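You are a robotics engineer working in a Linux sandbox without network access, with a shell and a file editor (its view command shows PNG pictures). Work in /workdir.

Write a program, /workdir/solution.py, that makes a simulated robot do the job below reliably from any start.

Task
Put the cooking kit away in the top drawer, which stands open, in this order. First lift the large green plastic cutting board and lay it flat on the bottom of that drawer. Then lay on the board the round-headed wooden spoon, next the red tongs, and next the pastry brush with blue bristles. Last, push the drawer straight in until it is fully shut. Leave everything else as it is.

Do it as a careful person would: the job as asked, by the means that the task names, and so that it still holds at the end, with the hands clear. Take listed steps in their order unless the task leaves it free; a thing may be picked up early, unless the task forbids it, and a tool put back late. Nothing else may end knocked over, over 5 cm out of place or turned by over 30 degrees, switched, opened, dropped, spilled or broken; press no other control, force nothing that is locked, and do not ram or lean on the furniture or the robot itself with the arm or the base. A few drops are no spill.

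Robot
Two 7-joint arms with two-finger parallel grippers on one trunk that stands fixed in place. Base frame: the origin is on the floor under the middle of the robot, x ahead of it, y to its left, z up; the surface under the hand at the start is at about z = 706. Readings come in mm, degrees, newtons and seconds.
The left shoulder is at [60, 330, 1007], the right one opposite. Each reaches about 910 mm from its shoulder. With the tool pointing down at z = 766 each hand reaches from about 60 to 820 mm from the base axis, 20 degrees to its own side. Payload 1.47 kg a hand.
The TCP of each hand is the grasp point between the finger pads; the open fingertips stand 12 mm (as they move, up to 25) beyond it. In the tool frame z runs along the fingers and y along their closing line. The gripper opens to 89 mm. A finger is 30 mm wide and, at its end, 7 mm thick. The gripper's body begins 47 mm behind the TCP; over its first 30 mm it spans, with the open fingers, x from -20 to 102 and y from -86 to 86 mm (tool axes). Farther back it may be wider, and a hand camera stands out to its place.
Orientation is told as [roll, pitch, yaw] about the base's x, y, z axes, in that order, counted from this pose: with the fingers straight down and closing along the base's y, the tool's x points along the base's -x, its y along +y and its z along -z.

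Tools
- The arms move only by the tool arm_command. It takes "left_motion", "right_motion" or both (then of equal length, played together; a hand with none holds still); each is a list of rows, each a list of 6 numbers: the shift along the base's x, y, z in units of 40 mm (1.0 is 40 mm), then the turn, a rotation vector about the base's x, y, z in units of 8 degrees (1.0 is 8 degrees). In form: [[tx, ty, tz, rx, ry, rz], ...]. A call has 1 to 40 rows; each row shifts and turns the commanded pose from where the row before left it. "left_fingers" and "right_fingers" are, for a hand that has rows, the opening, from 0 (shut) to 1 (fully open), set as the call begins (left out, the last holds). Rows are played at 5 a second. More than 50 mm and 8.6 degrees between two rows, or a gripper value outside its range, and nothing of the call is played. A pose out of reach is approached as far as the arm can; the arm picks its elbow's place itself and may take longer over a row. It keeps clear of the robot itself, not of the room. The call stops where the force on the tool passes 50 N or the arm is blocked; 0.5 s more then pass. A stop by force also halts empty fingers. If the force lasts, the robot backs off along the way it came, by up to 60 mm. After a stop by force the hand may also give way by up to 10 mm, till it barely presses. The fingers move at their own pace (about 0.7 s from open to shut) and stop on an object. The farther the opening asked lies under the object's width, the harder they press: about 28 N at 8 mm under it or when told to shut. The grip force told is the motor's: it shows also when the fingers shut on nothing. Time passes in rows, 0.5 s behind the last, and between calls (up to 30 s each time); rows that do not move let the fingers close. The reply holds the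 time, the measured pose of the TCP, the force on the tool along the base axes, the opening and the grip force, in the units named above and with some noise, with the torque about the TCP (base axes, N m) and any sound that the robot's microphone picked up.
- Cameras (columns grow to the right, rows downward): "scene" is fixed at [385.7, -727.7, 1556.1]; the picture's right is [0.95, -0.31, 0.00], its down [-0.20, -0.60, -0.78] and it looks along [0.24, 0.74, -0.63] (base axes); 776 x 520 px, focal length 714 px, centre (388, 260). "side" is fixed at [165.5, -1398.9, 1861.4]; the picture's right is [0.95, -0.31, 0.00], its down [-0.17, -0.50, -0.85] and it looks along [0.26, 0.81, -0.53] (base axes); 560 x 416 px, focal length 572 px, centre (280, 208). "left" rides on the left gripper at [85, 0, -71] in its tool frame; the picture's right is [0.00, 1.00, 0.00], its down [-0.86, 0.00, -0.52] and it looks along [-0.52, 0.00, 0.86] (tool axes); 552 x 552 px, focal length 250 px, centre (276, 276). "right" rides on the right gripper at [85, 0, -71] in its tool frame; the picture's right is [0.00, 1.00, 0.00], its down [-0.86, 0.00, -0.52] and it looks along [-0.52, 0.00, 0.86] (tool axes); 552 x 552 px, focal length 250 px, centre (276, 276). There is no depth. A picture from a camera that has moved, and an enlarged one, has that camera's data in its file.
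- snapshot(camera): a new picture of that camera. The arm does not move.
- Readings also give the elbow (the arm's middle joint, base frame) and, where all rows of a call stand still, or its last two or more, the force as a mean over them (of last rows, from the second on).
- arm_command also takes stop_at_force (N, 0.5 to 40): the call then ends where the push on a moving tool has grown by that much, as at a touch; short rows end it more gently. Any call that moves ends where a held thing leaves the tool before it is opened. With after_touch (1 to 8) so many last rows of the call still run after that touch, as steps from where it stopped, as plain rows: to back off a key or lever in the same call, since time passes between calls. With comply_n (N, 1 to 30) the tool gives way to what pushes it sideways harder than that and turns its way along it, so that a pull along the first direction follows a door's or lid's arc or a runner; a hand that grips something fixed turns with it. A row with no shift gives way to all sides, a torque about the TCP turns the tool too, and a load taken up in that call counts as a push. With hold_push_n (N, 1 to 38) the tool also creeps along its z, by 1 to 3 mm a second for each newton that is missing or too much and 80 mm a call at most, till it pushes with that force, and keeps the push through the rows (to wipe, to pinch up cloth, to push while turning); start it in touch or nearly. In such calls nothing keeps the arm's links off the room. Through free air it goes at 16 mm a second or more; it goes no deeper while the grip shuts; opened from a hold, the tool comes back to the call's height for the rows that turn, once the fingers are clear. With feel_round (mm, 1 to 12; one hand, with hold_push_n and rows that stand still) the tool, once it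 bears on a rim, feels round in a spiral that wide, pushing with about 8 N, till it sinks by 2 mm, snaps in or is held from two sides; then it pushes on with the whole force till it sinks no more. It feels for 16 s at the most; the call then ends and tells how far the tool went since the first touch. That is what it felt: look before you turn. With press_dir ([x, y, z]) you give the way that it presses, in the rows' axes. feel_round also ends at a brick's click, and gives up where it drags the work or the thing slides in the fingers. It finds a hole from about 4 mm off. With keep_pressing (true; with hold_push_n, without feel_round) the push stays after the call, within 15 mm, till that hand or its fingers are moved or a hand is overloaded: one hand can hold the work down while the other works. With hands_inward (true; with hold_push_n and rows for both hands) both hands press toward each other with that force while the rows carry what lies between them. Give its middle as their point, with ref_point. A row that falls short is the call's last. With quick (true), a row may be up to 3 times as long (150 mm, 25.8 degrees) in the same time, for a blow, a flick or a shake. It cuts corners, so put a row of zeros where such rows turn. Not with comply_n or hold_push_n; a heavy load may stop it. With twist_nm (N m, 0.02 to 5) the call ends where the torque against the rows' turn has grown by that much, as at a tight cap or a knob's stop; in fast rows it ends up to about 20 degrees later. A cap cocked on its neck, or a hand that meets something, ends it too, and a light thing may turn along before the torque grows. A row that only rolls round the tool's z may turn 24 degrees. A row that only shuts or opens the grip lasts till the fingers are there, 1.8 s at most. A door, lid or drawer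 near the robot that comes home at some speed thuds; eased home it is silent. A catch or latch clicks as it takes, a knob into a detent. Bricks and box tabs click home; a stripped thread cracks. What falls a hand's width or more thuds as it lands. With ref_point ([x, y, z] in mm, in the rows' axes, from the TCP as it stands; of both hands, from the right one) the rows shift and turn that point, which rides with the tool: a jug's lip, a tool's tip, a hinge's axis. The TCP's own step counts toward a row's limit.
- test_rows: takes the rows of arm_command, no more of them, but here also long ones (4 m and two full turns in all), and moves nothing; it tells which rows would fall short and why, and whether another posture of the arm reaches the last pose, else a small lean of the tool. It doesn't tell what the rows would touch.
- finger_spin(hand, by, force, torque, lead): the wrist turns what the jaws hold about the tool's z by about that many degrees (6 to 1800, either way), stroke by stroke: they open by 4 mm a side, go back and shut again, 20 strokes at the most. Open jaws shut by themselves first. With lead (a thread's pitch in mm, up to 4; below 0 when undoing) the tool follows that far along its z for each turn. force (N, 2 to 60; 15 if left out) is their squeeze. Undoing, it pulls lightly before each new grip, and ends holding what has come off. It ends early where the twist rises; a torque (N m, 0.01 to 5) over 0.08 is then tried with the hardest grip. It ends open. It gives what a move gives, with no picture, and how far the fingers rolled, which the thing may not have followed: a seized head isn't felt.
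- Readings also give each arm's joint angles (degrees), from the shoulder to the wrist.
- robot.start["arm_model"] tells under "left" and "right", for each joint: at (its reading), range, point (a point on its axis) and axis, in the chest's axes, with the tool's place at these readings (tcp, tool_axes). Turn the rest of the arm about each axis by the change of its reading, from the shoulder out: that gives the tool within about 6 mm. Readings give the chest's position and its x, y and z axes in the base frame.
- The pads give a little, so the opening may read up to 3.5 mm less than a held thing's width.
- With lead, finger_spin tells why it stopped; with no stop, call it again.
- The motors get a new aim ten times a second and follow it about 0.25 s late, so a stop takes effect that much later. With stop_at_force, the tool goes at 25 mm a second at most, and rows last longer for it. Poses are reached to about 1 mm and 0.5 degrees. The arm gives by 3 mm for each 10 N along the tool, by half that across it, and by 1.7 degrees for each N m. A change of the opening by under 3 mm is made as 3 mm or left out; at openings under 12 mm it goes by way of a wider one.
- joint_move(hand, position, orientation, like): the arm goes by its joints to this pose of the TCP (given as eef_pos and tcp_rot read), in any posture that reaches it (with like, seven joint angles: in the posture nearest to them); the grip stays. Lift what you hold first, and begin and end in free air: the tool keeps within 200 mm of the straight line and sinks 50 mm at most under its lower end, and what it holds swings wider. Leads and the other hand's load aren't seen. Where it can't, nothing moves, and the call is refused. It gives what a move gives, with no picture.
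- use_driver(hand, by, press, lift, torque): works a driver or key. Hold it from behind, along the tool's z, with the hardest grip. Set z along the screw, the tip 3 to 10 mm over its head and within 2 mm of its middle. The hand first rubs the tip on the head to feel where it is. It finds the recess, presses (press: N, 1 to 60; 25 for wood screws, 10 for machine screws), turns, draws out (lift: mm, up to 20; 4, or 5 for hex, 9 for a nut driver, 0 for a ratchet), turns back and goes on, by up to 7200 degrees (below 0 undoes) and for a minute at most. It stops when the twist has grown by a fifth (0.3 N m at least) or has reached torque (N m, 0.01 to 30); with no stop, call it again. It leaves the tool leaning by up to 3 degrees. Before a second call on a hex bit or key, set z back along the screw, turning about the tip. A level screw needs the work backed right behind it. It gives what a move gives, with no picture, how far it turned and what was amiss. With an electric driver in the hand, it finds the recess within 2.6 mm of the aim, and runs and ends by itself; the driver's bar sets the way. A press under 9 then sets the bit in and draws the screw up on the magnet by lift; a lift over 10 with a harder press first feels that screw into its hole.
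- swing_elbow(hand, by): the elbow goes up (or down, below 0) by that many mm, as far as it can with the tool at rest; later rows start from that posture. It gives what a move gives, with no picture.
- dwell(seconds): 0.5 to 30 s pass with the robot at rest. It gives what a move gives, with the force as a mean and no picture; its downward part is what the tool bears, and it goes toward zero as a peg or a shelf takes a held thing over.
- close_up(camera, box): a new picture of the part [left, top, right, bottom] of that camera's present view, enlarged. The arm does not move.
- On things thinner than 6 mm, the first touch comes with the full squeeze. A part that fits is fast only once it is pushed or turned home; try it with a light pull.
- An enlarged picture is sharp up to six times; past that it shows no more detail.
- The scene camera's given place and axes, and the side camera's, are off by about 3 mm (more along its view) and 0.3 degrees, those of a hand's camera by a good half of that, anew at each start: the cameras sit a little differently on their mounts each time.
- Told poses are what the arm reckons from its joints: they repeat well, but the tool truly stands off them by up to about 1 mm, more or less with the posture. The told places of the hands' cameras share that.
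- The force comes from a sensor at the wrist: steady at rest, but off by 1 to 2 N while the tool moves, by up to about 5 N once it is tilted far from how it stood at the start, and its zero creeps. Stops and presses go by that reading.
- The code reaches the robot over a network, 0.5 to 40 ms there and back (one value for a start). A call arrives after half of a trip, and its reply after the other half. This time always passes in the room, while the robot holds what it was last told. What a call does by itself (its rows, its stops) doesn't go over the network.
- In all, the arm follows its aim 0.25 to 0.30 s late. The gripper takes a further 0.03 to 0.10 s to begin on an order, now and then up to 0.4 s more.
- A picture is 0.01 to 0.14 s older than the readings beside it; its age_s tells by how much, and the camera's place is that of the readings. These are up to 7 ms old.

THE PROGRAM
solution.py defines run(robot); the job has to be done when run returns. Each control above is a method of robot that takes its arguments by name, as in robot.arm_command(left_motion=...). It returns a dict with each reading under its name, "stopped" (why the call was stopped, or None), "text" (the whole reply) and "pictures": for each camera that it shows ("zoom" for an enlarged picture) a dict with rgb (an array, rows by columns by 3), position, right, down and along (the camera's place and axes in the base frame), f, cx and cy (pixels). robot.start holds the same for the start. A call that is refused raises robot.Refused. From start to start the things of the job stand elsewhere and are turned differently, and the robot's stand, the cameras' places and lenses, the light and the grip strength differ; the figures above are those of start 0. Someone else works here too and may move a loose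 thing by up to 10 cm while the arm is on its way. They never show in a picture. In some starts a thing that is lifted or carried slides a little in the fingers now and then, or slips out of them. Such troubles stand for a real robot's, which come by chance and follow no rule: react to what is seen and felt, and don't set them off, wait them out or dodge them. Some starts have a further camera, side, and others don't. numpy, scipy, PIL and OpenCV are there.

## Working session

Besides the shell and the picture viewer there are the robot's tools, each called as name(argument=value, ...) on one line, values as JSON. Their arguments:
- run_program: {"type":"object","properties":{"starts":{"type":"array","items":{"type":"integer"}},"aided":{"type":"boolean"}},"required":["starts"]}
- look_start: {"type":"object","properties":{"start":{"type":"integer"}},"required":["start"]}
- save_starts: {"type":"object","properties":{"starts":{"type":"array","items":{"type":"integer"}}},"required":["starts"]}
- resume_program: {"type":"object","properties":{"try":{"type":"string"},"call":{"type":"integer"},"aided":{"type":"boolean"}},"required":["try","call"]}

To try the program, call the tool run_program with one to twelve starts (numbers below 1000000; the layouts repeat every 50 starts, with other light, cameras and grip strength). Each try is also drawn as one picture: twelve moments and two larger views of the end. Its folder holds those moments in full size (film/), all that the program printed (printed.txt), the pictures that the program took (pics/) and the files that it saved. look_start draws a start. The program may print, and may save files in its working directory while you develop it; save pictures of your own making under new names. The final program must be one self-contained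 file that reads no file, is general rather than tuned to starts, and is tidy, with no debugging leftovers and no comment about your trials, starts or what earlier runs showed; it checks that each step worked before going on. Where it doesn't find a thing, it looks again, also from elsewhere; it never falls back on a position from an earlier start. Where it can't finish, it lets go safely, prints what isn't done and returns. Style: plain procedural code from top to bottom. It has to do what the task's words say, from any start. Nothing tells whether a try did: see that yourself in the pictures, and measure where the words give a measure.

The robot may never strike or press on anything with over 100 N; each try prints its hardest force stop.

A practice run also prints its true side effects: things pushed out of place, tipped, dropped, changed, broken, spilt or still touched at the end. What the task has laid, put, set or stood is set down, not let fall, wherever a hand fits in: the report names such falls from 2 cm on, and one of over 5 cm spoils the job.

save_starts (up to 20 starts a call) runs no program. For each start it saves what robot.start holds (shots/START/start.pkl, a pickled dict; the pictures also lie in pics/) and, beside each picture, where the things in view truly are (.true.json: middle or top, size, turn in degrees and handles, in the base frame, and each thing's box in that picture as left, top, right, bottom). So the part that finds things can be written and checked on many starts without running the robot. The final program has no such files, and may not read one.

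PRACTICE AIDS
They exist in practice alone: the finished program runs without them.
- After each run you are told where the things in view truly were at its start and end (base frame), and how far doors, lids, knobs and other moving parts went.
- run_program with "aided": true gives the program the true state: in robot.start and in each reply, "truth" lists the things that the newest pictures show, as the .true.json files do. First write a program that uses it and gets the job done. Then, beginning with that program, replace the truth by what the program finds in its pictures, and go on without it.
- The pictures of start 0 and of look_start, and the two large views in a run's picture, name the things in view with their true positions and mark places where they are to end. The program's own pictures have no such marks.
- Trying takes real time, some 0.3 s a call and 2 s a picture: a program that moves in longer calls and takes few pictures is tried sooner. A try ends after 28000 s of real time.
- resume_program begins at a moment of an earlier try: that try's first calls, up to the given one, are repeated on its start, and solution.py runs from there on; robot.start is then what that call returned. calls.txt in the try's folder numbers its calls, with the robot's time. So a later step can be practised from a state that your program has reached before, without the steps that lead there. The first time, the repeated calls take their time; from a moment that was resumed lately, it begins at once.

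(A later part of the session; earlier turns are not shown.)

run_program(starts=[1,2,3,5,6,7,8,9], aided=true)

```text
start 1: the program ran to its end; ended at 215 s after 103 calls; force stops 0; side effects: none; picture: runs/013_start1/film.png
truly, at the start (base frame, mm): plastic board middle [870.0, 110.0, 917.0], turned -90.0 degrees; top linen unit drawer inside top [513.0, 1.0, 706.0], turned -90.0 degrees; wooden spoon middle [731.0, 51.0, 858.0], turned -93.0 degrees; tongs middle [825.0, -176.0, 865.0], turned 0.0 degrees; pastry brush middle [764.0, -321.0, 856.0], turned 178.0 degrees; top linen unit drawer middle [445.0, 1.0, 725.0], slid to 450.0 (shut 0.0, open 495.0)
truly, at the end (base frame, mm): plastic board middle [994.0, 10.0, 711.0], turned -90.0 degrees; wooden spoon middle [1046.0, 11.0, 724.0], turned -91.0 degrees; tongs middle [952.0, 20.0, 731.0], turned 89.0 degrees; pastry brush middle [895.0, 10.0, 722.0], turned -90.0 degrees; top linen unit drawer middle [895.0, 1.0, 725.0], slid to -0.0 (shut 0.0, open 495.0)
truly, parts that move: top linen unit drawer slides from 0 (shut) to 495 (open) mm: 450 at the start, -0 to 450 on the way, -0 at the end; soap dispenser pump slides from 0 (shut) to 13 (open) mm: -0 at the start, -0 to -0 on the way, -0 at the end; second linen unit drawer slides from 0 (shut) to 495 (open) mm: 0 at the start, 0 to 0 on the way, 0 at the end; third linen unit drawer slides from 0 (shut) to 495 (open) mm: 0 at the start, 0 to 0 on the way, 0 at the end
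.5 -0.5] w 22.8 q [  45   25  -10  129   76   28 -122]   
  [87] 178s arm r [-224.4   -9.3  747.2] t30 y90 F [-0.5  0.6  0. ] w 40.4 q [  45   25  -10  129   76   28 -122]   
  [88] 179s arm r [-225.3   -8.2  781.4] t30 y89 F [-0.4  0.5 -0.3] w 40.4 q [  46   19  -11  131   70   29 -115]   
  [89] 180s arm r [-223.8   -9.6  970.6] t30 y89 F [-0.6  0.4 -0.2] w 40.4 q [ 47  -5 -15 128  35  45 -80]   
  [90] 182s arm r [-223.7   -9.6  971. ] t30 y89 F [-0.6  0.5 -0.1] w 88.4 q [ 46  -5 -15 128  35  45 -80]   
      see board [-125.8   10.3  705.5   90.2] 0.8 err [0.5 0. ] 0.1 true [-125.9   10.8  711. ] tilt 0 z [705.0, 716.0] @92
      see spoon [-76.   10.8 716.5 -90.8] 0.99 err [ 1.  -2.1] 0.1 true [-73.9  11.8 724. ] tilt 0 z [716.0, 732.0] @92
      see tongs [-154.     8.7  716.5   89.7] 0.88 err [-1.8  0.9] 0.6 true [-166.9   20.7  731. ] tilt 0 z [716.0, 746.0] @92
      see brush [-226.1    8.4  716.5  -90.1] 0.95 err [ 3.2 -1.2] -0.1 true [-224.9   11.7  722. ] tilt 0 z [716.0, 728.0] @92
  [93] 186s arm r [-223.4   -9.5 1059.2] t30 y89 F [-0.7  0.4 -0.3] w 88.4 q [ 45  -9 -14 119  28  57 -71]   
Done: lay the brush on the board.
  [94] 190s joi r [-481.6   -0.3 1080. ] t15 y0 F [-0.2  0.4  0. ] w 88.4 q [ 75 -28   3 127 -13  78  80] like [ 78 -28   1 127 -15  79  81]  
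  [95] 192s arm r [-482.     0.4  854.3] t15 y-1 F [-0.4  0.1  0.1] w 0.0 q [ 70 -14   6 153 -21  39  92]   
  [96] 194s arm r [-482.3    0.5  809.3] t15 y0 F [-0.1  0.4  0.2] w 0.0 q [ 67  -6   7 155 -29  30 100]   
  [97] 197s arm r [-422.5    0.3  809.6] t15 y0 F [-3.9  1.   0. ] w 0.0 q [ 62  -3   2 152 -30  28  90]   
  [98] 203s arm r [-67.1   0.3 794.9] t52 y-0 F [-3.4  0.1  0.3] w 0.0 q [  54   36  -21  110 -104   20  140]   
  [99] 206s arm r [-14.5   1.9 793.4] t52 y-0 F [-1.5  0.2  0.4] w 0.0 q [  48   42  -20  100 -100   17  133]  stopped in row 16 (right hand): the force on the tool changed by as much as was asked; the commanded pose now lies on the row's line, as far along as  
  [100] 208s arm r [-88.4  -0.5 792.5] t52 y-0 F [-0.6  0.3 -0.2] w 0.0 q [  54   33  -19  114 -107   23  142]   
  [101] 210s arm r [-158.1   -0.4 1066.4] t45 y0 F [-0.3  0.4  0.1] w 0.0 q [ 56  -6 -11 121 -51  41  77]   
Done: shut the drawer.
  [102] 213s joi r [-335.4 -389.8 1237.6] t35 y10 F [-0.3  0.5 -0.1] w 0.0 q [ -9 -57  -8 127   8  78 -25] like [-10 -56  -8 126   8  78 -25]  
  [103] 215s arm r [-335.5 -389.6 1237.5] t35 y10 F [-0.3  0.6  0. ] w 88.8 q [ -9 -57  -8 126   8  78 -25]

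start 2: the program ran to its end; ended at 243 s after 115 calls; force stops 0; side effects: none; picture: runs/013_start2/film.png
truly, at the start (base frame, mm): plastic board middle [870.0, 110.0, 917.0], turned -90.0 degrees; top linen unit drawer inside top [513.0, 1.0, 706.0], turned -90.0 degrees; wooden spoon middle [890.0, -137.0, 858.0], turned -177.0 degrees; tongs middle [793.0, -58.0, 865.0], turned -179.0 degrees; pastry brush middle [749.0, -259.0, 857.0], turned 165.0 degrees; top linen unit drawer middle [445.0, 1.0, 725.0], slid to 450.0 (shut 0.0, open 495.0)
truly, at the end (base frame, mm): plastic board middle [995.0, 15.0, 711.0], turned -90.0 degrees; wooden spoon middle [1046.0, 24.0, 724.0], turned -90.0 degrees; tongs middle [983.0, 8.0, 731.0], turned -90.0 degrees; pastry brush middle [868.0, 19.0, 722.0], turned -88.0 degrees; top linen unit drawer middle [895.0, 1.0, 725.0], slid to -0.0 (shut 0.0, open 495.0)
truly, parts that move: top linen unit drawer slides from 0 (shut) to 495 (open) mm: 450 at the start, -0 to 450 on the way, -0 at the end; soap dispenser pump slides from 0 (shut) to 13 (open) mm: -0 at the start, -0 to -0 on the way, -0 at the end; second linen unit drawer slides from 0 (shut) to 495 (open) mm: 0 at the start, 0 to 0 on the way, 0 at the end; third linen unit drawer slides from 0 (shut) to 495 (open) mm: 0 at the start, 0 to 0 on the way, 0 at the end
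anded pose now lies on the row's line, as far along as t 
  [99] 206s arm r [-252.6   12.9  746.2] t15 y91 F [-0.4 -0.7 -0.2] w 38.4 q [ 34  25  10 130  25  18 -72]   
  [100] 207s arm r [-254.    12.7  780.7] t15 y91 F [-0.7 -0.8 -0.7] w 38.4 q [ 34  19   9 130  23  22 -70]   
  [101] 208s arm r [-252.    13.6  836.2] t15 y91 F [-0.5 -0.4 -0.6] w 38.4 q [ 35  12   8 129  19  31 -65]   
  [102] 210s arm r [-252.1   13.7  835.9] t15 y92 F [-0.5 -0.6 -0.3] w 88.8 q [ 35  12   7 129  19  31 -65]   
      see board [-152.4    9.   705.5   89.9] 0.71 err [ -4.7 -27.1] -0.0 true [-125.4    4.3  711. ] tilt 0 z [705.0, 716.0] @104
      see spoon [-75.7  12.9 716.5 -89.8] 0.93 err [ 0.3 -1.3] 1.3 true [-74.4  13.2 724. ] tilt 0 z [716.0, 732.0] @104
      see tongs [-153.3    9.7  716.5  -90.1] 0.74 err [-2.4 -2. ] -0.0 true [-137.4   -2.7  731. ] tilt 0 z [716.0, 746.0] @104
      see brush [-252.2    8.9  716.5  -88.4] 0.97 err [-0.4  0.2] -0.3 true [-252.4    8.5  722. ] tilt 0 z [716.0, 728.0] @104
  [105] 214s arm r [-252.    13.4 1059.7] t15 y91 F [-0.4 -0.6 -0.5] w 88.8 q [ 33  -4   7 109  13  66 -56]   
Done: lay the brush on the board.
  [106] 218s joi r [-482.6   -0.  1079.5] t15 y-0 F [-0.3 -0.8 -0.2] w 88.8 q [ 75 -26   4 125 -14  78  80] like [ 78 -26   1 125 -15  78  82]  
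  [107] 220s arm r [-483.1   -0.5  855.2] t15 y-0 F [-0.2 -1.  -0.1] w 0.0 q [ 71 -12   5 152 -22  39  93]   
  [108] 222s arm r [-482.7    0.8  808.7] t15 y-0 F [-0.4 -0.5 -0.3] w 0.0 q [ 68  -4   6 153 -29  30 100]   
  [109] 225s arm r [-424.7   -0.3  809.1] t15 y0 F [-4.9  0.  -0.1] w 0.0 q [ 63  -1   2 150 -29  28  91]   
  [110] 231s arm r [-66.3  -1.  794.9] t52 y0 F [-0.4 -0.6  0.2] w 0.0 q [  56   37  -22  108 -104   20  140]   
  [111] 235s arm r [-15.   -0.1 792.1] t52 y-0 F [-0.6 -0.6  0.2] w 0.0 q [ 50  43 -21  98 -97  16 130]  stopped in row 16 (right hand): the force on the tool changed by as much as was asked; the commanded pose now lies on the row's line, as far along as  
  [112] 236s arm r [-88.9   0.9 793.8] t52 y0 F [-0.4 -0.7  0.2] w 0.0 q [  56   34  -20  112 -104   22  140]   
  [113] 238s arm r [-158.1   -0.3 1066.8] t45 y1 F [-0.2 -0.8 -0.3] w 0.0 q [ 58  -5 -12 119 -50  42  77]   
Done: shut the drawer.
  [114] 241s joi r [-337.  -400.4 1237.2] t35 y10 F [-0.2 -1.1 -0.3] w 0.0 q [ -9 -56  -8 126   8  78 -25] like [-10 -56  -8 126   8  78 -25]  
  [115] 243s arm r [-337.1 -400.4 1237.3] t35 y10 F [-0.5 -1.  -0.2] w 88.8 q [ -9 -56  -8 126   8  78 -25]

start 3: the program ran to its end; ended at 224 s after 103 calls; force stops 0; side effects: none; picture: runs/013_start3/film.png
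truly, at the start (base frame, mm): plastic board middle [870.0, 110.0, 917.0], turned -90.0 degrees; top linen unit drawer inside top [513.0, 1.0, 706.0], turned -90.0 degrees; wooden spoon middle [792.0, -46.0, 858.0], turned 3.0 degrees; tongs middle [773.0, -122.0, 862.0], turned 0.0 degrees; pastry brush middle [766.0, -287.0, 856.0], turned 18.0 degrees; top linen unit drawer middle [445.0, 1.0, 725.0], slid to 450.0 (shut 0.0, open 495.0)
truly, at the end (base frame, mm): plastic board middle [1000.0, -4.0, 711.0], turned -90.0 degrees; wooden spoon middle [1055.0, -3.0, 724.0], turned -90.0 degrees; tongs middle [991.0, -12.0, 731.0], turned -90.0 degrees; pastry brush middle [891.0, -8.0, 722.0], turned 91.0 degrees; top linen unit drawer middle [895.0, 1.0, 725.0], slid to -0.0 (shut 0.0, open 495.0)
truly, parts that move: top linen unit drawer slides from 0 (shut) to 495 (open) mm: 450 at the start, -0 to 450 on the way, -0 at the end; soap dispenser pump slides from 0 (shut) to 13 (open) mm: -0 at the start, -0 to -0 on the way, -0 at the end; second linen unit drawer slides from 0 (shut) to 495 (open) mm: 0 at the start, 0 to 0 on the way, 0 at the end; third linen unit drawer slides from 0 (shut) to 495 (open) mm: 0 at the start, 0 to 0 on the way, 0 at the end
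 [  54   37  -34  131  108   72 -156]   
  [87] 186s arm r [-233.9  -16.   742.9] t60 y90 F [-0.3 -0.3 -0.6] w 38.4 q [  54   37  -34  131  108   72 -155]   
  [88] 187s arm r [-232.7  -16.2  778.2] t60 y90 F [ 0.3 -0.3 -0.7] w 38.4 q [  56   30  -36  133  104   70 -152]   
  [89] 189s arm r [-232.8  -15.5  967.4] t60 y90 F [-0.2 -0.6  0. ] w 38.4 q [  61   -5  -38  136   78   52 -124]   
  [90] 191s arm r [-232.8  -15.4  967.4] t60 y90 F [-0.3 -0.2 -0.3] w 88.8 q [  61   -5  -38  136   78   53 -124]   
      see board [-60.8  51.5 705.5  -0.5] 0.52 err [-57.5  64.1] 89.6 true [-125.    -5.9  711. ] tilt 0 z [705.0, 716.0] @92
      see spoon [-66.5  -6.7 716.5 -89.3] 0.99 err [1.7 3.6] 0.8 true [-70.  -5. 724.] tilt 0 z [716.0, 732.0] @92
      see tongs [-145.1   -3.6  716.5  -90.6] 0.83 err [-0.1  2.7] 0.5 true [-134.   -13.8  731. ] tilt 0 z [716.0, 746.0] @92
      see brush [-231.6   -6.8  716.5   90.9] 0.94 err [ 2.8 -2.4] 0.0 true [-234.    -9.6  722. ] tilt 0 z [716.0, 728.0] @92
  [93] 194s arm r [-233.1  -15.7 1059.8] t60 y90 F [-0.5 -0.3 -0.2] w 88.8 q [  62  -16  -37  132   63   50 -105]   
Done: lay the brush on the board.
  [94] 199s joi r [-485.3    0.1 1079.9] t15 y-1 F [-0.2 -0.1 -0.7] w 88.8 q [ 74 -28   4 126 -13  78  80] like [ 78 -28   1 126 -15  78  81]  
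  [95] 201s arm r [-484.4   -0.2  853.8] t15 y-0 F [ 0.1 -0.3 -0.6] w 0.0 q [ 70 -14   6 153 -21  38  92]   
  [96] 204s arm r [-484.4   -0.3  810. ] t15 y0 F [-0.2  0.1 -0.2] w 0.0 q [ 67  -6   7 155 -28  30  98]   
  [97] 206s arm r [-425.2    0.6  809.9] t15 y1 F [-3.5  0.6  0.2] w 0.0 q [ 62  -2   3 152 -30  27  91]   
  [98] 212s arm r [-67.6  -1.2 794.7] t52 y-0 F [-2.1 -0.2 -0.7] w 0.0 q [  54   36  -21  109 -104   20  139]   
  [99] 216s arm r [-18.6   0.5 793.9] t52 y0 F [-0.4  0.  -0.2] w 0.0 q [  48   42  -20   99 -101   16  134]  stopped in row 16 (right hand): the force on the tool changed by as much as was asked; the commanded pose now lies on the row's line, as far along as  
  [100] 217s arm r [-88.5  -0.  792.5] t52 y0 F [ 0.2 -0.5 -0.8] w 0.0 q [  54   34  -19  112 -107   23  142]   
  [101] 219s arm r [-158.5    0.5 1066.8] t45 y-0 F [ 0.3 -0.1 -0.6] w 0.0 q [ 56  -5 -11 120 -50  41  76]   
Done: shut the drawer.
  [102] 222s joi r [-342.7 -390.8 1237.8] t35 y10 F [ 0.1  0.1 -0.3] w 0.0 q [ -9 -56  -8 126   8  78 -25] like [-10 -56  -8 126   8  78 -25]  
  [103] 224s arm r [-341.9 -391.2 1236.9] t35 y10 F [ 0.1 -0.2 -0.9] w 88.8 q [ -9 -56  -8 127   8  78 -25]

start 5: the program crashed; ended at 172 s after 83 calls; force stops 0; side effects: wooden spoon was dropped, not set down; wooden spoon was let fall 11 cm into its place; picture: runs/013_start5/film.png
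truly, at the start (base frame, mm): plastic board middle [870.0, 160.0, 917.0], turned -90.0 degrees; top linen unit drawer inside top [513.0, 51.0, 706.0], turned -90.0 degrees; wooden spoon middle [847.0, -25.0, 858.0], turned -176.0 degrees; tongs middle [825.0, -126.0, 865.0], turned 0.0 degrees; pastry brush middle [790.0, -200.0, 857.0], turned 0.0 degrees; top linen unit drawer middle [445.0, 51.0, 725.0], slid to 450.0 (shut 0.0, open 495.0)
truly, at the end (base frame, mm): plastic board middle [540.0, 53.0, 711.0], turned -90.0 degrees; top linen unit drawer inside top [513.0, 51.0, 706.0], turned -90.0 degrees; wooden spoon middle [591.0, 57.0, 724.0], turned 90.0 degrees; tongs middle [825.0, -126.0, 865.0], turned 0.0 degrees; pastry brush middle [790.0, -200.0, 857.0], turned 0.0 degrees; top linen unit drawer middle [446.0, 51.0, 725.0], slid to 449.9 (shut 0.0, open 495.0); trivet middle [870.0, 160.0, 859.0], turned -90.0 degrees; folded tea towel middle [870.0, 160.0, 876.0], turned -90.0 degrees; pot holder middle [868.0, 161.0, 907.0], turned -91.0 degrees; folded tea towel middle [870.0, 160.0, 893.0], turned -90.0 degrees
truly, parts that move: top linen unit drawer slides from 0 (shut) to 495 (open) mm: 450 at the start, 449.9 to 450 on the way, 449.9 at the end; second linen unit drawer slides from 0 (shut) to 495 (open) mm: 0 at the start, 0 to 0 on the way, 0 at the end
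err [-212.8  446.2] 95.8 true [ 123.6 -249.6  857. ] tilt 4 z [849.0, 864.0] @77
   plan spoon ('right', 40.0, 15, '[-76.3   6.8 716.5  89.8]', 27)
  [78] 158s arm r [-70.   11.2 781.5] t15 y-84 F [ 0.8 -0.3  0. ] w 27.6 q [ 38  60   4  56 -16  73 130]   
  [79] 160s arm r [-70.4  10.9 746.4] t15 y-83 F [0.6 0.1 0.2] w 27.6 q [ 39  63   3  56 -16  70 131]   
  [80] 161s arm r [-70.5  10.8 745.9] t15 y-84 F [ 0.7  0.5 -0.2] w 10.8 q [ 39  63   3  56 -16  70 131]   
  [81] 163s arm r [-70.7  10.4 796.7] t16 y-85 F [ 0.9  0.2 -0.2] w 10.8 q [ 39  59   3  54 -15  76 130]   
  [82] 171s arm r [-75.8  53.7 761.4] t15 y91 F [ 0.   0.3 -0.2] w 0.0 q [  6  62  45  78 -36  47 -37]  stopped in row 38 (right hand): the held thing left the tool; the commanded pose is now the measured one 
Setback: stopped in row 38 (right hand): the held thing left the tool; the commanded pose is now the measured one.
  [83] 172s arm r [-77.8  52.2 800.4] t15 y91 F [0.2 0.4 0.1] w 0.0 q [  4  58  47  79 -34  50 -37]  stopped in row 2 (right hand): the held thing left the tool; the commanded pose is now the measured one 
Traceback (most recent call last):
  File "solution.py", line 1032, in run
    if step(job, *arguments):
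       ~~~~^^^^^^^^^^^^^^^^^
  File "solution.py", line 977, in stow_utensil
    carry(job, name, plan)
    ~~~~~^^^^^^^^^^^^^^^^^
  File "solution.py", line 958, in carry
    move(job, hand, [gate, above, shifted(down, 15 * UP)], pace=25)
    ~~~~^^^^^^^^^^^^^^^^^^^^^^^^^^^^^^^^^^^^^^^^^^^^^^^^^^^^^^^^^^^
  File "solution.py", line 583, in move
    raise Setback(stopped)
<run_path>.Setback: stopped in row 38 (right hand): the held thing left the tool; the commanded pose is now the measured one

During handling of the above exception, another exception occurred:

Traceback (most recent call last):
  File "solution.py", line 1085, in run
    _run(_Log(robot))
    ~~~~^^^^^^^^^^^^^
  File "solution.py", line 1038, in run
    rise(job, hand)
    ~~~~^^^^^^^^^^^
  File "solution.py", line 609, in rise
    move(job, hand, [clear, high])
    ~~~~^^^^^^^^^^^^^^^^^^^^^^^^^^
  File "solution.py", line 583, in move
    raise Setback(stopped)
<run_path>.Setback: stopped in row 2 (right hand): the held thing left the tool; the commanded pose is now the measured one

start 6: the program ran to its end; ended at 245 s after 115 calls; force stops 0; side effects: none; picture: runs/013_start6/film.png
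truly, at the start (base frame, mm): plastic board middle [870.0, 60.0, 917.0], turned -90.0 degrees; top linen unit drawer inside top [513.0, -49.0, 706.0], turned -90.0 degrees; wooden spoon middle [869.0, -115.0, 858.0], turned -176.0 degrees; tongs middle [782.0, -225.0, 863.0], turned 10.0 degrees; pastry brush middle [790.0, -300.0, 857.0], turned 0.0 degrees; top linen unit drawer middle [445.0, -49.0, 725.0], slid to 450.0 (shut 0.0, open 495.0)
truly, at the end (base frame, mm): plastic board middle [998.0, -47.0, 711.0], turned -90.0 degrees; wooden spoon middle [1051.0, -48.0, 724.0], turned -91.0 degrees; tongs middle [960.0, -36.0, 731.0], turned 90.0 degrees; pastry brush middle [902.0, -49.0, 722.0], turned 90.0 degrees; top linen unit drawer middle [895.0, -49.0, 725.0], slid to -0.0 (shut 0.0, open 495.0)
truly, parts that move: top linen unit drawer slides from 0 (shut) to 495 (open) mm: 450 at the start, -0 to 450 on the way, -0 at the end; soap dispenser pump slides from 0 (shut) to 13 (open) mm: -0 at the start, -0 to -0 on the way, -0 at the end; second linen unit drawer slides from 0 (shut) to 495 (open) mm: 0 at the start, 0 to 0 on the way, 0 at the end
-0.8 -0.6] w 21.2 q [   3   26   30  133   57   16 -116]   
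  [99] 208s arm r [-221.6    7.9  746.4] t30 y90 F [ 0.6 -0.8 -0.3] w 39.1 q [   3   26   30  133   57   16 -116]   
  [100] 210s arm r [-222.     7.9  781.9] t30 y89 F [ 0.7 -0.6 -0.4] w 39.1 q [   4   19   29  135   53   20 -109]   
  [101] 211s arm r [-221.     7.6  969.4] t30 y90 F [ 0.9 -0.6 -1. ] w 39.1 q [  2  -6  25 129  40  50 -87]   
  [102] 213s arm r [-220.9    7.8  970.5] t30 y90 F [ 0.5 -0.8 -0.4] w 88.7 q [  2  -6  25 129  40  50 -87]   
      see board [-125.5    3.1  705.5   89.8] 0.77 err [-0.8 -0. ] -0.3 true [-125.5    2.4  711. ] tilt 0 z [705.0, 716.0] @104
      see spoon [-74.5   0.6 716.5 -91.2] 0.66 err [ 0.8 -2. ] -0.3 true [-72.5   1.4 724. ] tilt 0 z [716.0, 732.0] @104
      see tongs [-149.9    6.9  716.5   89.7] 0.72 err [3.6 0.4] -0.4 true [-163.5   13.3  731. ] tilt 0 z [716.0, 746.0] @104
      see brush [-223.1    2.2  716.5   90.1] 0.89 err [0.9 1.7] 0.0 true [-221.5    1.2  722. ] tilt 0 z [716.0, 728.0] @104
  [105] 217s arm r [-220.6    7.8 1059.3] t30 y90 F [ 0.6 -0.9 -0.5] w 88.7 q [  1 -11  22 119  36  63 -80]   
Done: lay the brush on the board.
  [106] 221s joi r [-477.9    0.2 1084.6] t0 y-15 F [0.1 0.4 0.1] w 88.7 q [ 62 -32   2 127   1  86  64] like [ 65 -33   0 127   0  85  65]  
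  [107] 223s arm r [-478.5   -0.7  858.9] t0 y-10 F [-0.7  0.1  0.1] w 0.0 q [ 61 -22   4 158   2  44  64]   
  [108] 225s arm r [-477.1    0.6  814.2] t0 y0 F [-0.3  0.1  0.1] w 0.0 q [ 61 -14   4 160   2  33  63]   
  [109] 228s arm r [-418.8    0.2  813.6] t0 y0 F [-3.1  0.6  0.8] w 0.0 q [ 56  -8   0 155   0  33  56]   
  [110] 234s arm r [-66.8   0.  793.5] t52 y0 F [-1.3  0.8  0.8] w 0.0 q [  47   32  -18  114 -118   20  148]   
  [111] 237s arm r [-18.1   0.3 793.9] t52 y-0 F [-0.   0.7  1.5] w 0.0 q [  44   38  -19  104 -114   16  143]  stopped in row 15 (right hand): the force on the tool changed by as much as was asked; the commanded pose now lies on the row's line, as far along as  
  [112] 238s arm r [-88.3  -0.1 792. ] t52 y0 F [1.1 0.7 1.4] w 0.0 q [  48   30  -17  118 -118   23  149]   
  [113] 241s arm r [-158.5    0.1 1066. ] t45 y-0 F [1.  0.8 1.1] w 0.0 q [ 58 -12 -18 127 -53  40  75]   
Done: shut the drawer.
  [114] 243s joi r [-339.2 -340.6 1236.7] t35 y10 F [0.8 0.6 0.5] w 0.0 q [ -9 -56  -8 126   8  78 -25] like [-10 -56  -8 126   8  78 -25]  
  [115] 245s arm r [-339.4 -341.2 1237.4] t35 y11 F [1.  0.4 0.6] w 88.7 q [ -9 -56  -8 126   8  78 -25]

start 7: the program ran to its end; ended at 306 s after 149 calls; force stops 0; side effects: none; picture: runs/013_start7/film.png
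truly, at the start (base frame, mm): plastic board middle [870.0, -40.0, 917.0], turned -90.0 degrees; top linen unit drawer inside top [513.0, -149.0, 706.0], turned -90.0 degrees; wooden spoon middle [849.0, -230.0, 858.0], turned -8.0 degrees; tongs middle [815.0, -333.0, 865.0], turned -175.0 degrees; pastry brush middle [790.0, -400.0, 857.0], turned 0.0 degrees; top linen unit drawer middle [445.0, -149.0, 725.0], slid to 450.0 (shut 0.0, open 495.0)
truly, at the end (base frame, mm): plastic board middle [542.0, -153.0, 711.0], turned -90.0 degrees; top linen unit drawer inside top [513.0, -149.0, 706.0], turned -90.0 degrees; wooden spoon middle [595.0, -160.0, 724.0], turned 90.0 degrees; tongs middle [531.0, -168.0, 731.0], turned -90.0 degrees; pastry brush middle [393.0, -159.0, 711.0], turned 93.0 degrees; top linen unit drawer middle [446.0, -149.0, 725.0], slid to 449.9 (shut 0.0, open 495.0)
truly, parts that move: top linen unit drawer slides from 0 (shut) to 495 (open) mm: 450 at the start, 449.8 to 450 on the way, 449.9 at the end; soap dispenser pump slides from 0 (shut) to 13 (open) mm: -0 at the start, -0 to -0 on the way, -0 at the end; second linen unit drawer slides from 0 (shut) to 495 (open) mm: 0 at the start, 0 to 0 on the way, 0 at the end; third linen unit drawer slides from 0 (shut) to 495 (open) mm: 0 at the start, 0 to 0 on the way, 0 at the end
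4   19 -107]   
Setback: the fingers missed the brush.
  [136] 280s arm r [-275.4    8.2 1059.9] t15 y93 F [ 0.1  0.2 -0.3] w 38.9 q [ 22 -23  -1 127  15  72 -76]   
      see board [-125.9   -4.5  705.5   90. ] 0.78 err [ 1.3 -0.1] -0.2 true [-125.7   -3.2  711. ] tilt 0 z [705.0, 716.0] @138
      see spoon [-75.3 -10.9 716.5  89.6] 1.0 err [-0.8  2.6] -0.6 true [-72.7 -10.1 724. ] tilt 0 z [716.0, 732.0] @138
      see tongs [-153.2   -7.6  716.5  -90.1] 0.8 err [-0.7 -2.5] -0.3 true [-136.7  -18.3  731. ] tilt 0 z [716.0, 746.0] @138
      see brush [-275.4  -12.9  716.5   93.3] 0.96 err [-3.2  0.8] 0.1 true [-274.7   -9.6  711. ] tilt 0 z [705.0, 717.0] @138
   plan brush ('right', 5.0, 15, '[-223.9   -4.5  716.5   90. ]', 6)
  [139] 286s joi r [-276.2   -5.1 1060. ] t15 y93 F [-0.3  0.4 -0.2] w 38.9 q [ 21 -25  -2 128  14  73 -77] like [ 20 -24  -1 127  15  73 -77]  
  [140] 288s arm r [-275.7   -5.4  820.8] t15 y95 F [-0.2  0.3 -0.1] w 88.4 q [ 25  -4  -2 151  27  32 -93]   
      see board [-151.6    0.3  705.5   96.8] 0.71 err [ -3.6 -25.9] 6.6 true [-125.7   -3.2  711. ] tilt 0 z [705.0, 716.0] @142
      see spoon [-74.  -14.1 716.5  89.5] 0.97 err [-4.   1.3] -0.7 true [-72.7 -10.1 724. ] tilt 0 z [716.0, 732.0] @142
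      see tongs [-152.1   -9.3  716.5  -90. ] 0.82 err [ 1.  -1.4] -0.1 true [-136.7  -18.3  731. ] tilt 0 z [716.0, 746.0] @142
      see brush [-274.5   -4.7  716.5   93.6] 0.89 err [ 4.9 -0.4] 0.4 true [-274.7   -9.6  711. ] tilt 0 z [705.0, 717.0] @142
   plan brush ('right', 5.0, 15, '[-248.9  -11.2  716.5   96.8]', 9)
  [143] 293s arm r [-275.5    8.9  781.5] t15 y93 F [-0.3  0.4  0.1] w 38.5 q [ 27   4   0 150  36  24 -99]   
  [144] 295s arm r [-275.     8.5  746.1] t15 y94 F [-0.   0.4  0.1] w 38.5 q [  26   11    2  149   44   19 -106]   
  [145] 296s arm r [-275.     8.4  746. ] t15 y94 F [-0.2  0.3  0. ] w 0.0 q [  26   11    2  149   44   19 -107]   
  [146] 298s arm r [-275.     8.4  746. ] t15 y94 F [-0.1  0.4  0. ] w 38.9 q [  26   11    2  149   44   19 -107]   
Setback: the fingers missed the brush.
  [147] 300s arm r [-275.4    8.4 1060.4] t15 y94 F [-0.3  0.6 -0.1] w 38.9 q [ 23 -23  -2 126  14  73 -75]   
Not done: lay the brush on the board; shut the drawer.
  [148] 303s joi r [-336.4 -240.9 1237.2] t35 y10 F [-0.2  0.5 -0.1] w 38.9 q [ -9 -56  -8 126   8  78 -25] like [-10 -56  -8 126   8  78 -25]  
  [149] 306s arm r [-337.3 -241.1 1237.2] t35 y10 F [-0.2  0.4 -0.4] w 88.8 q [ -9 -56  -8 127   8  78 -25]

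start 8: the program ran to its end; ended at 303 s after 150 calls; force stops 0; side effects: none; picture: runs/013_start8/film.png
truly, at the start (base frame, mm): plastic board middle [870.0, 60.0, 917.0], turned -90.0 degrees; top linen unit drawer inside top [513.0, -49.0, 706.0], turned -90.0 degrees; wooden spoon middle [873.0, -133.0, 858.0], turned 7.0 degrees; tongs middle [825.0, -225.0, 865.0], turned 0.0 degrees; pastry brush middle [775.0, -325.0, 856.0], turned -155.0 degrees; top linen unit drawer middle [445.0, -49.0, 725.0], slid to 450.0 (shut 0.0, open 495.0)
truly, at the end (base frame, mm): plastic board middle [545.0, -40.0, 711.0], turned -90.0 degrees; top linen unit drawer inside top [513.0, -49.0, 706.0], turned -90.0 degrees; wooden spoon middle [603.0, -43.0, 724.0], turned 90.0 degrees; tongs middle [478.0, -28.0, 731.0], turned 90.0 degrees; pastry brush middle [390.0, -33.0, 711.0], turned -91.0 degrees; top linen unit drawer middle [446.0, -49.0, 725.0], slid to 449.7 (shut 0.0, open 495.0)
truly, parts that move: top linen unit drawer slides from 0 (shut) to 495 (open) mm: 450 at the start, 449.7 to 450 on the way, 449.7 at the end; soap dispenser pump slides from 0 (shut) to 13 (open) mm: -0 at the start, -0 to -0 on the way, -0 at the end; second linen unit drawer slides from 0 (shut) to 495 (open) mm: 0 at the start, 0 to 0 on the way, 0 at the end
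3 q [ 34  17   6 141  39  15 -87]   
Setback: the fingers missed the brush.
  [137] 279s arm r [-276.7    2.  1060.5] t15 y89 F [-0.2  0.  -0.6] w 40.3 q [ 34 -16   1 121  14  66 -59]   
      see board [-158.1    8.4  705.5   90.4] 0.71 err [ -2.  -33.4] 0.5 true [-124.7    6.4  711. ] tilt 0 z [705.0, 716.0] @139
      see spoon [-65.8   3.  716.5  89.7] 1.0 err [-0.3 -0.9] -0.2 true [-66.7   3.4 724. ] tilt 0 z [716.0, 732.0] @139
      see tongs [-174.7    4.2  716.5   90.1] 0.79 err [-4.2 -3. ] 0.2 true [-191.7   18.5  731. ] tilt 0 z [716.0, 746.0] @139
      see brush [-271.9   -4.2  716.5  -90.6] 0.89 err [17.6  8.1] 0.5 true [-279.7   13.5  711. ] tilt 0 z [705.0, 717.0] @139
   plan brush ('right', 5.0, 15, '[-256.1    7.7  716.5  -89.6]', 6)
  [140] 284s joi r [-271.9   -6.2 1059.2] t15 y89 F [-0.3 -0.3 -0.6] w 40.3 q [ 34 -16   0 121  14  67 -61] like [ 34 -15  -1 121  13  67 -60]  
  [141] 286s arm r [-272.2   -6.1  821.6] t15 y90 F [-0.5 -0.2 -0.3] w 88.8 q [ 35   4   2 142  26  27 -75]   
      see board [-150.9   11.6  705.5   92.8] 0.7 err [ -5.2 -26.2] 2.9 true [-124.7    6.4  711. ] tilt 0 z [705.0, 716.0] @143
      see spoon [-65.    8.4 716.5  89. ] 0.97 err [ 5.1 -1.7] -0.9 true [-66.7   3.4 724. ] tilt 0 z [716.0, 732.0] @143
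      see tongs [-173.2   10.2  716.5   90.3] 0.81 err [ 1.8 -4.5] 0.3 true [-191.7   18.5  731. ] tilt 0 z [716.0, 746.0] @143
      see brush [-276.9   14.3  716.5  -90.5] 0.94 err [-0.8  2.8] 0.6 true [-279.7   13.5  711. ] tilt 0 z [705.0, 717.0] @143
   plan brush ('right', 20.0, 15, '[-248.8    6.8  716.5  -87.2]', 9)
  [144] 291s arm r [-277.1    2.1  780.7] t15 y89 F [-0.  -0.3 -0.5] w 40.0 q [ 35  11   4 142  32  20 -80]   
  [145] 293s arm r [-277.1    2.5  746.8] t15 y90 F [-0.2 -0.1 -0.3] w 40.3 q [ 33  17   7 141  37  16 -85]   
  [146] 295s arm r [-277.     2.3  746.7] t15 y90 F [-0.3 -0.3 -0.1] w 0.0 q [ 33  17   7 141  37  16 -85]   
  [147] 297s arm r [-277.     2.2  746.7] t15 y90 F [-0.3 -0.3 -0.2] w 41.1 q [ 33  17   7 141  37  16 -85]   
Setback: the fingers missed the brush.
  [148] 300s arm r [-276.8    1.5 1059.9] t15 y90 F [ 0.1  0.1 -0.8] w 41.1 q [ 33 -15   2 120  14  67 -60]   
Not done: lay the brush on the board; shut the drawer.
  [149] 301s joi r [-340.5 -344.4 1236.4] t35 y10 F [ 0.8 -0.1 -0.9] w 41.1 q [ -9 -57  -8 127   8  78 -25] like [-10 -56  -8 126   8  78 -25]  
  [150] 303s arm r [-339.9 -343.6 1237. ] t35 y10 F [ 0.8 -0.6 -0.8] w 88.8 q [ -9 -57  -8 127   8  78 -25]

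start 9: the program ran to its end; ended at 255 s after 122 calls; force stops 0; side effects: none; picture: runs/013_start9/film.png
truly, at the start (base frame, mm): plastic board middle [870.0, 60.0, 917.0], turned -90.0 degrees; top linen unit drawer inside top [513.0, -49.0, 706.0], turned -90.0 degrees; wooden spoon middle [818.0, -146.0, 858.0], turned 179.0 degrees; tongs middle [825.0, -226.0, 865.0], turned 0.0 degrees; pastry brush middle [790.0, -300.0, 857.0], turned 0.0 degrees; top linen unit drawer middle [445.0, -49.0, 725.0], slid to 450.0 (shut 0.0, open 495.0)
truly, at the end (base frame, mm): plastic board middle [995.0, -46.0, 711.0], turned -90.0 degrees; wooden spoon middle [1026.0, -47.0, 724.0], turned 88.0 degrees; tongs middle [955.0, -44.0, 731.0], turned 91.0 degrees; pastry brush middle [899.0, -54.0, 722.0], turned 90.0 degrees; top linen unit drawer middle [895.0, -49.0, 725.0], slid to -0.0 (shut 0.0, open 495.0)
truly, parts that move: top linen unit drawer slides from 0 (shut) to 495 (open) mm: 450 at the start, -0 to 450 on the way, -0 at the end; soap dispenser pump slides from 0 (shut) to 13 (open) mm: -0 at the start, -0 to -0 on the way, -0 at the end; second linen unit drawer slides from 0 (shut) to 495 (open) mm: 0 at the start, 0 to 0 on the way, 0 at the end
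 -0.1  0. ] w 22.0 q [ -14   30   45  136   37   10 -101]   
  [106] 218s arm r [-223.5    5.6  746.9] t30 y90 F [-0.3 -0.2  0.3] w 38.4 q [ -14   30   45  136   37   10 -101]   
  [107] 219s arm r [-224.5    5.8  781.4] t30 y90 F [-0.4 -0.   0.1] w 38.4 q [-16  23  48 137  38  15 -98]   
  [108] 221s arm r [-223.9    5.7  971. ] t30 y90 F [-0.4 -0.1  0.3] w 38.4 q [-24 -10  48 129  46  53 -92]   
  [109] 223s arm r [-223.8    6.1  971.1] t30 y90 F [-0.5 -0.   0.2] w 88.5 q [-23 -10  48 129  46  53 -92]   
      see board [-125.1    4.9  705.5   90.3] 0.8 err [-1.6  1.8] 0.2 true [-126.8    3.3  711. ] tilt 0 z [705.0, 716.0] @111
      see spoon [-96.8   7.3 716.5  87.9] 1.0 err [3.9 1.1] -0.2 true [-95.8   3.4 724. ] tilt 0 z [716.0, 732.0] @111
      see tongs [-151.7   -3.1  716.5   91.2] 0.83 err [ 1.4 -1. ] 0.2 true [-166.8    5.3  731. ] tilt 0 z [716.0, 746.0] @111
      see brush [-223.4    1.5  716.5   90.3] 0.95 err [5.3 0.5] 0.2 true [-222.8   -3.8  722. ] tilt 0 z [716.0, 728.0] @111
  [112] 226s arm r [-223.5    6.2 1060.1] t30 y90 F [-0.7 -0.2  0.3] w 88.5 q [-23 -16  43 119  43  67 -86]   
Done: lay the brush on the board.
  [113] 230s joi r [-476.6   -0.4 1084.3] t0 y0 F [0.1 0.1 0. ] w 88.5 q [ 62 -33   2 127   1  85  64] like [ 65 -33   0 127   0  85  65]  
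  [114] 232s arm r [-477.8   -0.1  860.1] t0 y-32 F [ 0.  -0.1  0.5] w 0.0 q [ 61 -22   4 158   2  44  64]   
  [115] 235s arm r [-476.7    0.7  814.1] t0 y19 F [0.1 0.  0.2] w 0.0 q [ 61 -14   5 160   2  33  64]   
  [116] 237s arm r [-417.7   -0.2  813.7] t0 y12 F [-4.6  1.   0.6] w 0.0 q [ 56  -8   0 155   0  33  56]   
  [117] 243s arm r [-65.4  -0.7 794.7] t52 y-0 F [-1.2  0.6  0.4] w 0.0 q [  47   32  -18  114 -117   20  147]   
  [118] 246s arm r [-16.2   0.  792.5] t52 y-0 F [-0.3  0.6  0.2] w 0.0 q [  44   38  -19  104 -114   16  142]  stopped in row 16 (right hand): the force on the tool changed by as much as was asked; the commanded pose now lies on the row's line, as far along as  
  [119] 248s arm r [-88.6   0.3 792.8] t52 y0 F [ 0.3  0.5 -0.1] w 0.0 q [  48   29  -16  119 -118   24  149]   
  [120] 250s arm r [-157.6   -0.8 1066. ] t45 y0 F [-0.2  0.3  0.5] w 0.0 q [ 58 -12 -17 127 -52  39  74]   
Done: shut the drawer.
  [121] 253s joi r [-337.6 -340.6 1237.4] t35 y10 F [-0.1  0.3  0.1] w 0.0 q [ -9 -56  -8 126   8  78 -25] like [-10 -56  -8 126   8  78 -25]  
  [122] 255s arm r [-337.5 -340.6 1237.3] t35 y10 F [-0.   0.2  0.1] w 88.9 q [ -9 -56  -8 126   8  78 -25]
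```

```bash
cd /workdir && cut -c1-190 runs/013_start5/printed.txt | sed -n 14,125p | grep -v "see tongs\|see brush" | sed 's/q \[[^]]*\]//; s/like \[[^]]*\]//'
```

```text
  [11] 20s joi l [-336.1  341.3 1237.2] t35 y-10 F [-0.1  0.3 -0.4] w 88.8    
  [12] 23s joi r [-133.8   19.9 1059.6] t60 y0 F [0.3 0.3 0.4] w 88.8    
  [13] 26s arm r [ 14.2 105.8 918.9] t86 y1 F [ 0.   0.4 -1.6] w 29.7    
  [14] 27s arm r [ 14.4 105.7 920. ] t86 y1 F [ 0.2 -0.2  0.1] w 29.7    
  [15] 30s arm r [ 77.3 105.7 915.3] t86 y1 F [-0.1 -0.3  0.2] w 29.7    
  [16] 31s arm r [ 76.9 105.6 915.6] t90 y1 F [1.9 0.5 0.6] w 11.1    
  [17] 32s arm r [ 76.6 105.8 915.7] t89 y1 F [0.9 0.3 0.5] w 11.1    
  [18] 34s arm r [ 37.6 105.5 917.3] t89 y1 F [1.5 0.3 0.5] w 11.1    
  [19] 35s arm r [ 36.  104.7 915.9] t86 y1 F [-0.2  0.1  0.3] w 29.7    
  [20] 38s arm r [ 76.8 105.3 914.4] t86 y0 F [0.1 0.2 0. ] w 29.7    
  [21] 38s arm r [ 77.4 105.3 915.2] t90 y1 F [ 0.2 -0.8  0.1] w 11.1    
  [22] 40s arm r [ 77.2 105.7 915.3] t90 y1 F [ 0.7 -0.5  0. ] w 11.1    
  [23] 42s arm r [ 76.1 104.8 953. ] t88 y1 F [  0.    0.  -10.3] w 11.1    
  [24] 49s arm r [-237.     0.9  894.5] t51 y0 F [-0.3 -0.1 -9.9] w 11.1    
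  [25] 51s arm r [-237.5    0.   848.4] t51 y1 F [-0.6  0.2 -9.2] w 10.8   stopped in row 11 (right hand): the force on the tool changed by as much as was aske
  [26] 53s arm r [-233.4   -0.1  851.3] t50 y1 F [-1.1  0.1 -4.6] w 22.5    
  [27] 54s arm r [-239.8    0.   879.3] t51 y1 F [-0.7 -0.3 -4.3] w 59.1    
  [28] 58s arm r [-255.    -0.2  758.3] t50 y1 F [-0.8  0.3 -5. ] w 59.1    
  [29] 61s arm r [-240.    -0.8  745. ] t28 y1 F [0.  0.2 0.1] w 58.5    
  [30] 65s arm r [-252.9   -0.1 1059.4] t28 y1 F [ 0.   0.1 -0.1] w 58.5    
      see board [-127.5    2.4  705.5   89.9] 0.83 err [ 1.2 -1.3] -0.1 true [-126.2    3.6  711. ] tilt 0 z [705.0, 716.0] @32
      see spoon [ 178.6  -78.   850.  -176.5] 1.0 err [2.3 3.2] -0.5 true [180.7 -74.7 858. ] tilt 0 z [850.0, 866.0] @32
  [33] 68s joi r [-209.5  -17.6 1060.9] t30 y42 F [-0.3  0.3  0. ] w 58.5    
  [34] 70s arm r [-208.4  -17.3 1060.8] t30 y42 F [ 0.2  0.2 -0.3] w 88.5    
      see board [-122.6    1.4  705.5   89.9] 0.9 err [2.2 3.7] -0.0 true [-126.2    3.6  711. ] tilt 0 z [705.0, 716.0] @36
      see spoon [ 183.3  -76.2  850.  -176.2] 0.94 err [-2.5  1.7] -0.1 true [180.7 -74.7 858. ] tilt 0 z [850.0, 866.0] @36
Done: lay the board in the drawer.
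      see board [-127.5    2.5  705.5   89.8] 0.83 err [ 1.1 -1.3] -0.1 true [-126.2    3.6  711. ] tilt 0 z [705.0, 716.0] @38
      see spoon [ 178.6  -78.   850.  -176.5] 1.0 err [2.3 3.2] -0.5 true [180.7 -74.7 858. ] tilt 0 z [850.0, 866.0] @38
   plan spoon ('right', 40.0, 30, '[-75.5   2.3 716.5 -90.2]', 26)
  [39] 80s joi r [   8.1 -128.4 1060.3] t30 y3 F [0.4 0.1 0.1] w 88.5    
  [40] 82s arm r [129.8 -82.7 956.2] t30 y4 F [0.2 0.3 0.2] w 88.5    
      see board [-144.5    3.9  912.    60.1] 0.38 err [ -0.3 -18.2] -29.8 true [-126.2    3.6  711. ] tilt 0 z [705.0, 716.0] @42
      see spoon [ 181.2  -76.4  850.  -176.3] 0.98 err [-0.4  1.7] -0.3 true [180.7 -74.7 858. ] tilt 0 z [850.0, 866.0] @42
   plan spoon ('right', 40.0, 30, '[-75.5   2.3 716.5 -90.2]', 27)
  [43] 88s arm r [141.5 -78.1 915. ] t30 y4 F [0.6 0.1 0.2] w 28.5    
  [44] 90s arm r [142.6 -79.2 881.6] t30 y4 F [0.8 0.4 0.2] w 28.5    
  [45] 92s arm r [142.6 -79.1 881.1] t30 y4 F [ 0.6 -0.   0. ] w 10.8    
  [46] 93s arm r [141.7 -79.  954.4] t30 y4 F [ 0.3 -0.1  0.3] w 0.0   stopped in row 7 (right hand): the held thing left the tool; the commanded pose is now t
Setback: stopped in row 7 (right hand): the held thing left the tool; the commanded pose is now the measured one.
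  [47] 96s arm r [  22.  -126.6 1059.8] t30 y4 F [0.7 0.2 0.1] w 0.0    
      see board [-127.6    2.3  705.5   89.7] 0.82 err [ 1.3 -1.4] -0.2 true [-126.2    3.6  711. ] tilt 0 z [705.0, 716.0] @49
      see spoon [ 175.1  -78.6  850.  -175.5] 0.99 err [0.9 2.9] -0.4 true [175.7 -75.6 858. ] tilt 13 z [845.0, 871.0] @49
   plan spoon ('right', 40.0, 30, '[-75.6   2.  716.5 -90.3]', 26)
  [50] 102s joi r [   4.8 -131.1 1060.6] t30 y5 F [-0.1  0.4 -0.1] w 0.0    
  [51] 104s arm r [126.1 -83.  955.6] t30 y5 F [ 0.2  0.1 -0.2] w 88.8    
      see board [-123.7   85.9  912.   105.9] 0.4 err [-82.3   2.5] 16.0 true [-126.2    3.6  711. ] tilt 0 z [705.0, 716.0] @53
      see spoon [ 174.8  -77.1  850.  -175.2] 0.98 err [1.  1.4] -0.2 true [175.7 -75.6 858. ] tilt 13 z [845.0, 871.0] @53
   plan spoon ('right', 40.0, 30, '[-75.6   2.  716.5 -90.3]', 26)
  [54] 110s arm r [136.1 -80.4 916.1] t30 y5 F [ 0.3  0.3 -0.2] w 27.6    
  [55] 112s arm r [135.3 -79.5 879.5] t30 y4 F [0.5 0.2 0. ] w 27.6    
  [56] 113s arm r [135.3 -79.5 879.5] t30 y4 F [ 0.5 -0.  -0.1] w 10.8    
  [57] 116s arm r [134.6 -80.9 971.1] t30 y4 F [-0.2  0.3 -0.6] w 10.8    
  [58] 117s arm r [ 25.4 -80.9 970.4] t30 y5 F [0.3 0.4 0.3] w 0.0   stopped in row 5 (right hand): the held thing left the tool; the commanded pose is now the
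Setback: stopped in row 5 (right hand): the held thing left the tool; the commanded pose is now the measured one.
  [59] 119s arm r [ -92.3 -136.5 1060.3] t30 y5 F [0.3 0.5 0.3] w 0.0    
      see board [-127.4    2.2  705.5   89.9] 0.81 err [ 1.4 -1.2] -0.0 true [-126.2    3.6  711. ] tilt 0 z [705.0, 716.0] @61
      see spoon [  99.6  -80.5  850.  -175.8] 1.0 err [1.3 2.8] -0.7 true [100.7 -77.6 858. ] tilt 0 z [850.0, 866.0] @61
   plan spoon ('right', 40.0, 15, '[-75.4   2.1 716.5 -90.1]', 20)
  [62] 125s joi r [ -55.9 -136.  1060.5] t15 y5 F [ 0.2  0.1 -0.1] w 0.0    
  [63] 128s arm r [ 63.  -83.6 954.9] t15 y4 F [-0.2  0.1  0.2] w 88.8    
      see board [-144.1    3.6  705.5   90. ] 0.68 err [  0.  -17.8] 0.0 true [-126.2    3.6  711. ] tilt 0 z [705.0, 716.0] @65
      see spoon [ 100.9  -79.1  850.  -175.3] 0.96 err [-0.1  1.5] -0.3 true [100.7 -77.6 858. ] tilt 0 z [850.0, 866.0] @65
   plan spoon ('right', 40.0, 15, '[-92.1   3.6 716.5 -90. ]', 13)
  [66] 134s arm r [ 68.7 -80.6 914.6] t15 y5 F [ 0.2 -0.1 -0.1] w 27.6    
  [67] 136s arm r [ 69.2 -82.5 877.9] t15 y5 F [ 0.4 -0.1 -0.1] w 27.6    
  [68] 137s arm r [ 69.2 -82.7 878.6] t15 y5 F [0.3 0.2 0.3] w 11.1    
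  [69] 139s arm r [ 68.7 -81.2 969.5] t15 y5 F [ 0.6  0.4 -0.5] w 11.1    
  [70] 141s arm r [-16.8 -72.4 969.5] t15 y19 F [ 0.5 -0.   0.2] w 0.0   stopped in row 7 (right hand): the held thing left the tool; the commanded pose is now
Setback: stopped in row 7 (right hand): the held thing left the tool; the commanded pose is now the measured one.
  [71] 143s arm r [-110.1 -121.1 1059.9] t15 y18 F [ 0.6  0.3 -0.1] w 0.0    
      see board [-162.7    2.   705.5   90.2] 0.78 err [  1.7 -36.4] 0.2 true [-126.2    3.6  711. ] tilt 0 z [705.0, 716.0] @73
      see spoon [-75.3  58.  716.5 -84.3] 0.99 err [ 1.6 -0.3] -0.3 true [-75.2  59.6 724. ] tilt 0 z [716.0, 732.0] @73
   plan spoon ('right', 40.0, 15, '[-110.7    2.2  716.5  -89.8]', 27)
  [74] 150s joi r [-155.9  -47.5 1060.6] t15 y-85 F [ 0.5 -0.2  0. ] w 0.0    
  [75] 153s arm r [-71.4  15.6 820.4] t15 y-84 F [ 0.1  0.5 -0.8] w 88.8    
      see board [-128.3    7.   705.5   89.8] 0.74 err [-3.4 -2.1] -0.2 true [-126.2    3.6  711. ] tilt 0 z [705.0, 716.0] @77
      see spoon [-75.5  58.5 716.5 -84. ] 0.99 err [ 1.  -0.5] 0.0 true [-75.2  59.6 724. ] tilt 0 z [716.0, 732.0] @77
   plan spoon ('right', 40.0, 15, '[-76.3   6.8 716.5  89.8]', 27)
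  [78] 158s arm r [-70.   11.2 781.5] t15 y-84 F [ 0.8 -0.3  0. ] w 27.6    
  [79] 160s arm r [-70.4  10.9 746.4] t15 y-83 F [0.6 0.1 0.2] w 27.6    
  [80] 161s arm r [-70.5  10.8 745.9] t15 y-84 F [ 0.7  0.5 -0.2] w 10.8    
  [81] 163s arm r [-70.7  10.4 796.7] t16 y-85 F [ 0.9  0.2 -0.2] w 10.8    
  [82] 171s arm r [-75.8  53.7 761.4] t15 y91 F [ 0.   0.3 -0.2] w 0.0   stopped in row 38 (right hand): the held thing left the tool; the commanded pose is no
Setback: stopped in row 38 (right hand): the held thing left the tool; the commanded pose is now the measured one.
  [83] 172s arm r [-77.8  52.2 800.4] t15 y91 F [0.2 0.4 0.1] w 0.0   stopped in row 2 (right hand): the held thing left the tool; the commanded pose is now th
Traceback (most recent call last):
  File "solution.py", line 1032, in run
    if step(job, *arguments):
       ~~~~^^^^^^^^^^^^^^^^^
  File "solution.py", line 977, in stow_utensil
    carry(job, name, plan)
```

```bash
cd /workdir && for s in 1 2 3 6 7 8 9; do echo == $s; grep -h "Setback\|ROOM\|left the tool" runs/013_start$s/printed.txt | cut -c1-170| sed 's/q \[[^]]*\]//'; done
```

```text
== 1
ROOM err [-4.1 -1.7] -0.06 -436.0
== 2
ROOM err [-3.6  9.7] 0.08 -437.0
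  [85] 180s arm r [-252.4    7.8  771.6] t15 y89 F [-0.  -0.8 -0.3] w 0.0   stopped in row 34 (right hand): the held thing left the tool; t
Setback: stopped in row 34 (right hand): the held thing left the tool; the commanded pose is now the measured one.
== 3
ROOM err [1.  0.8] 0.11 -439.0
== 6
ROOM err [-0.5 -0.3] -0.08 -438.0
Setback: the fingers met something above the spoon.
== 7
ROOM err [-2.3 -0.7] -0.16 -438.0
Setback: the fingers missed the brush.
Setback: the fingers missed the brush.
Setback: the fingers missed the brush.
Setback: the fingers missed the brush.
Setback: the fingers missed the brush.
== 8
ROOM err [-0.3  2.6] 0.05 -438.0
Setback: the fingers missed the brush.
Setback: the fingers missed the brush.
Setback: the fingers missed the brush.
Setback: the fingers missed the brush.
Setback: the fingers missed the brush.
== 9
ROOM err [-2.2 -0.3] -0.05 -437.0
```

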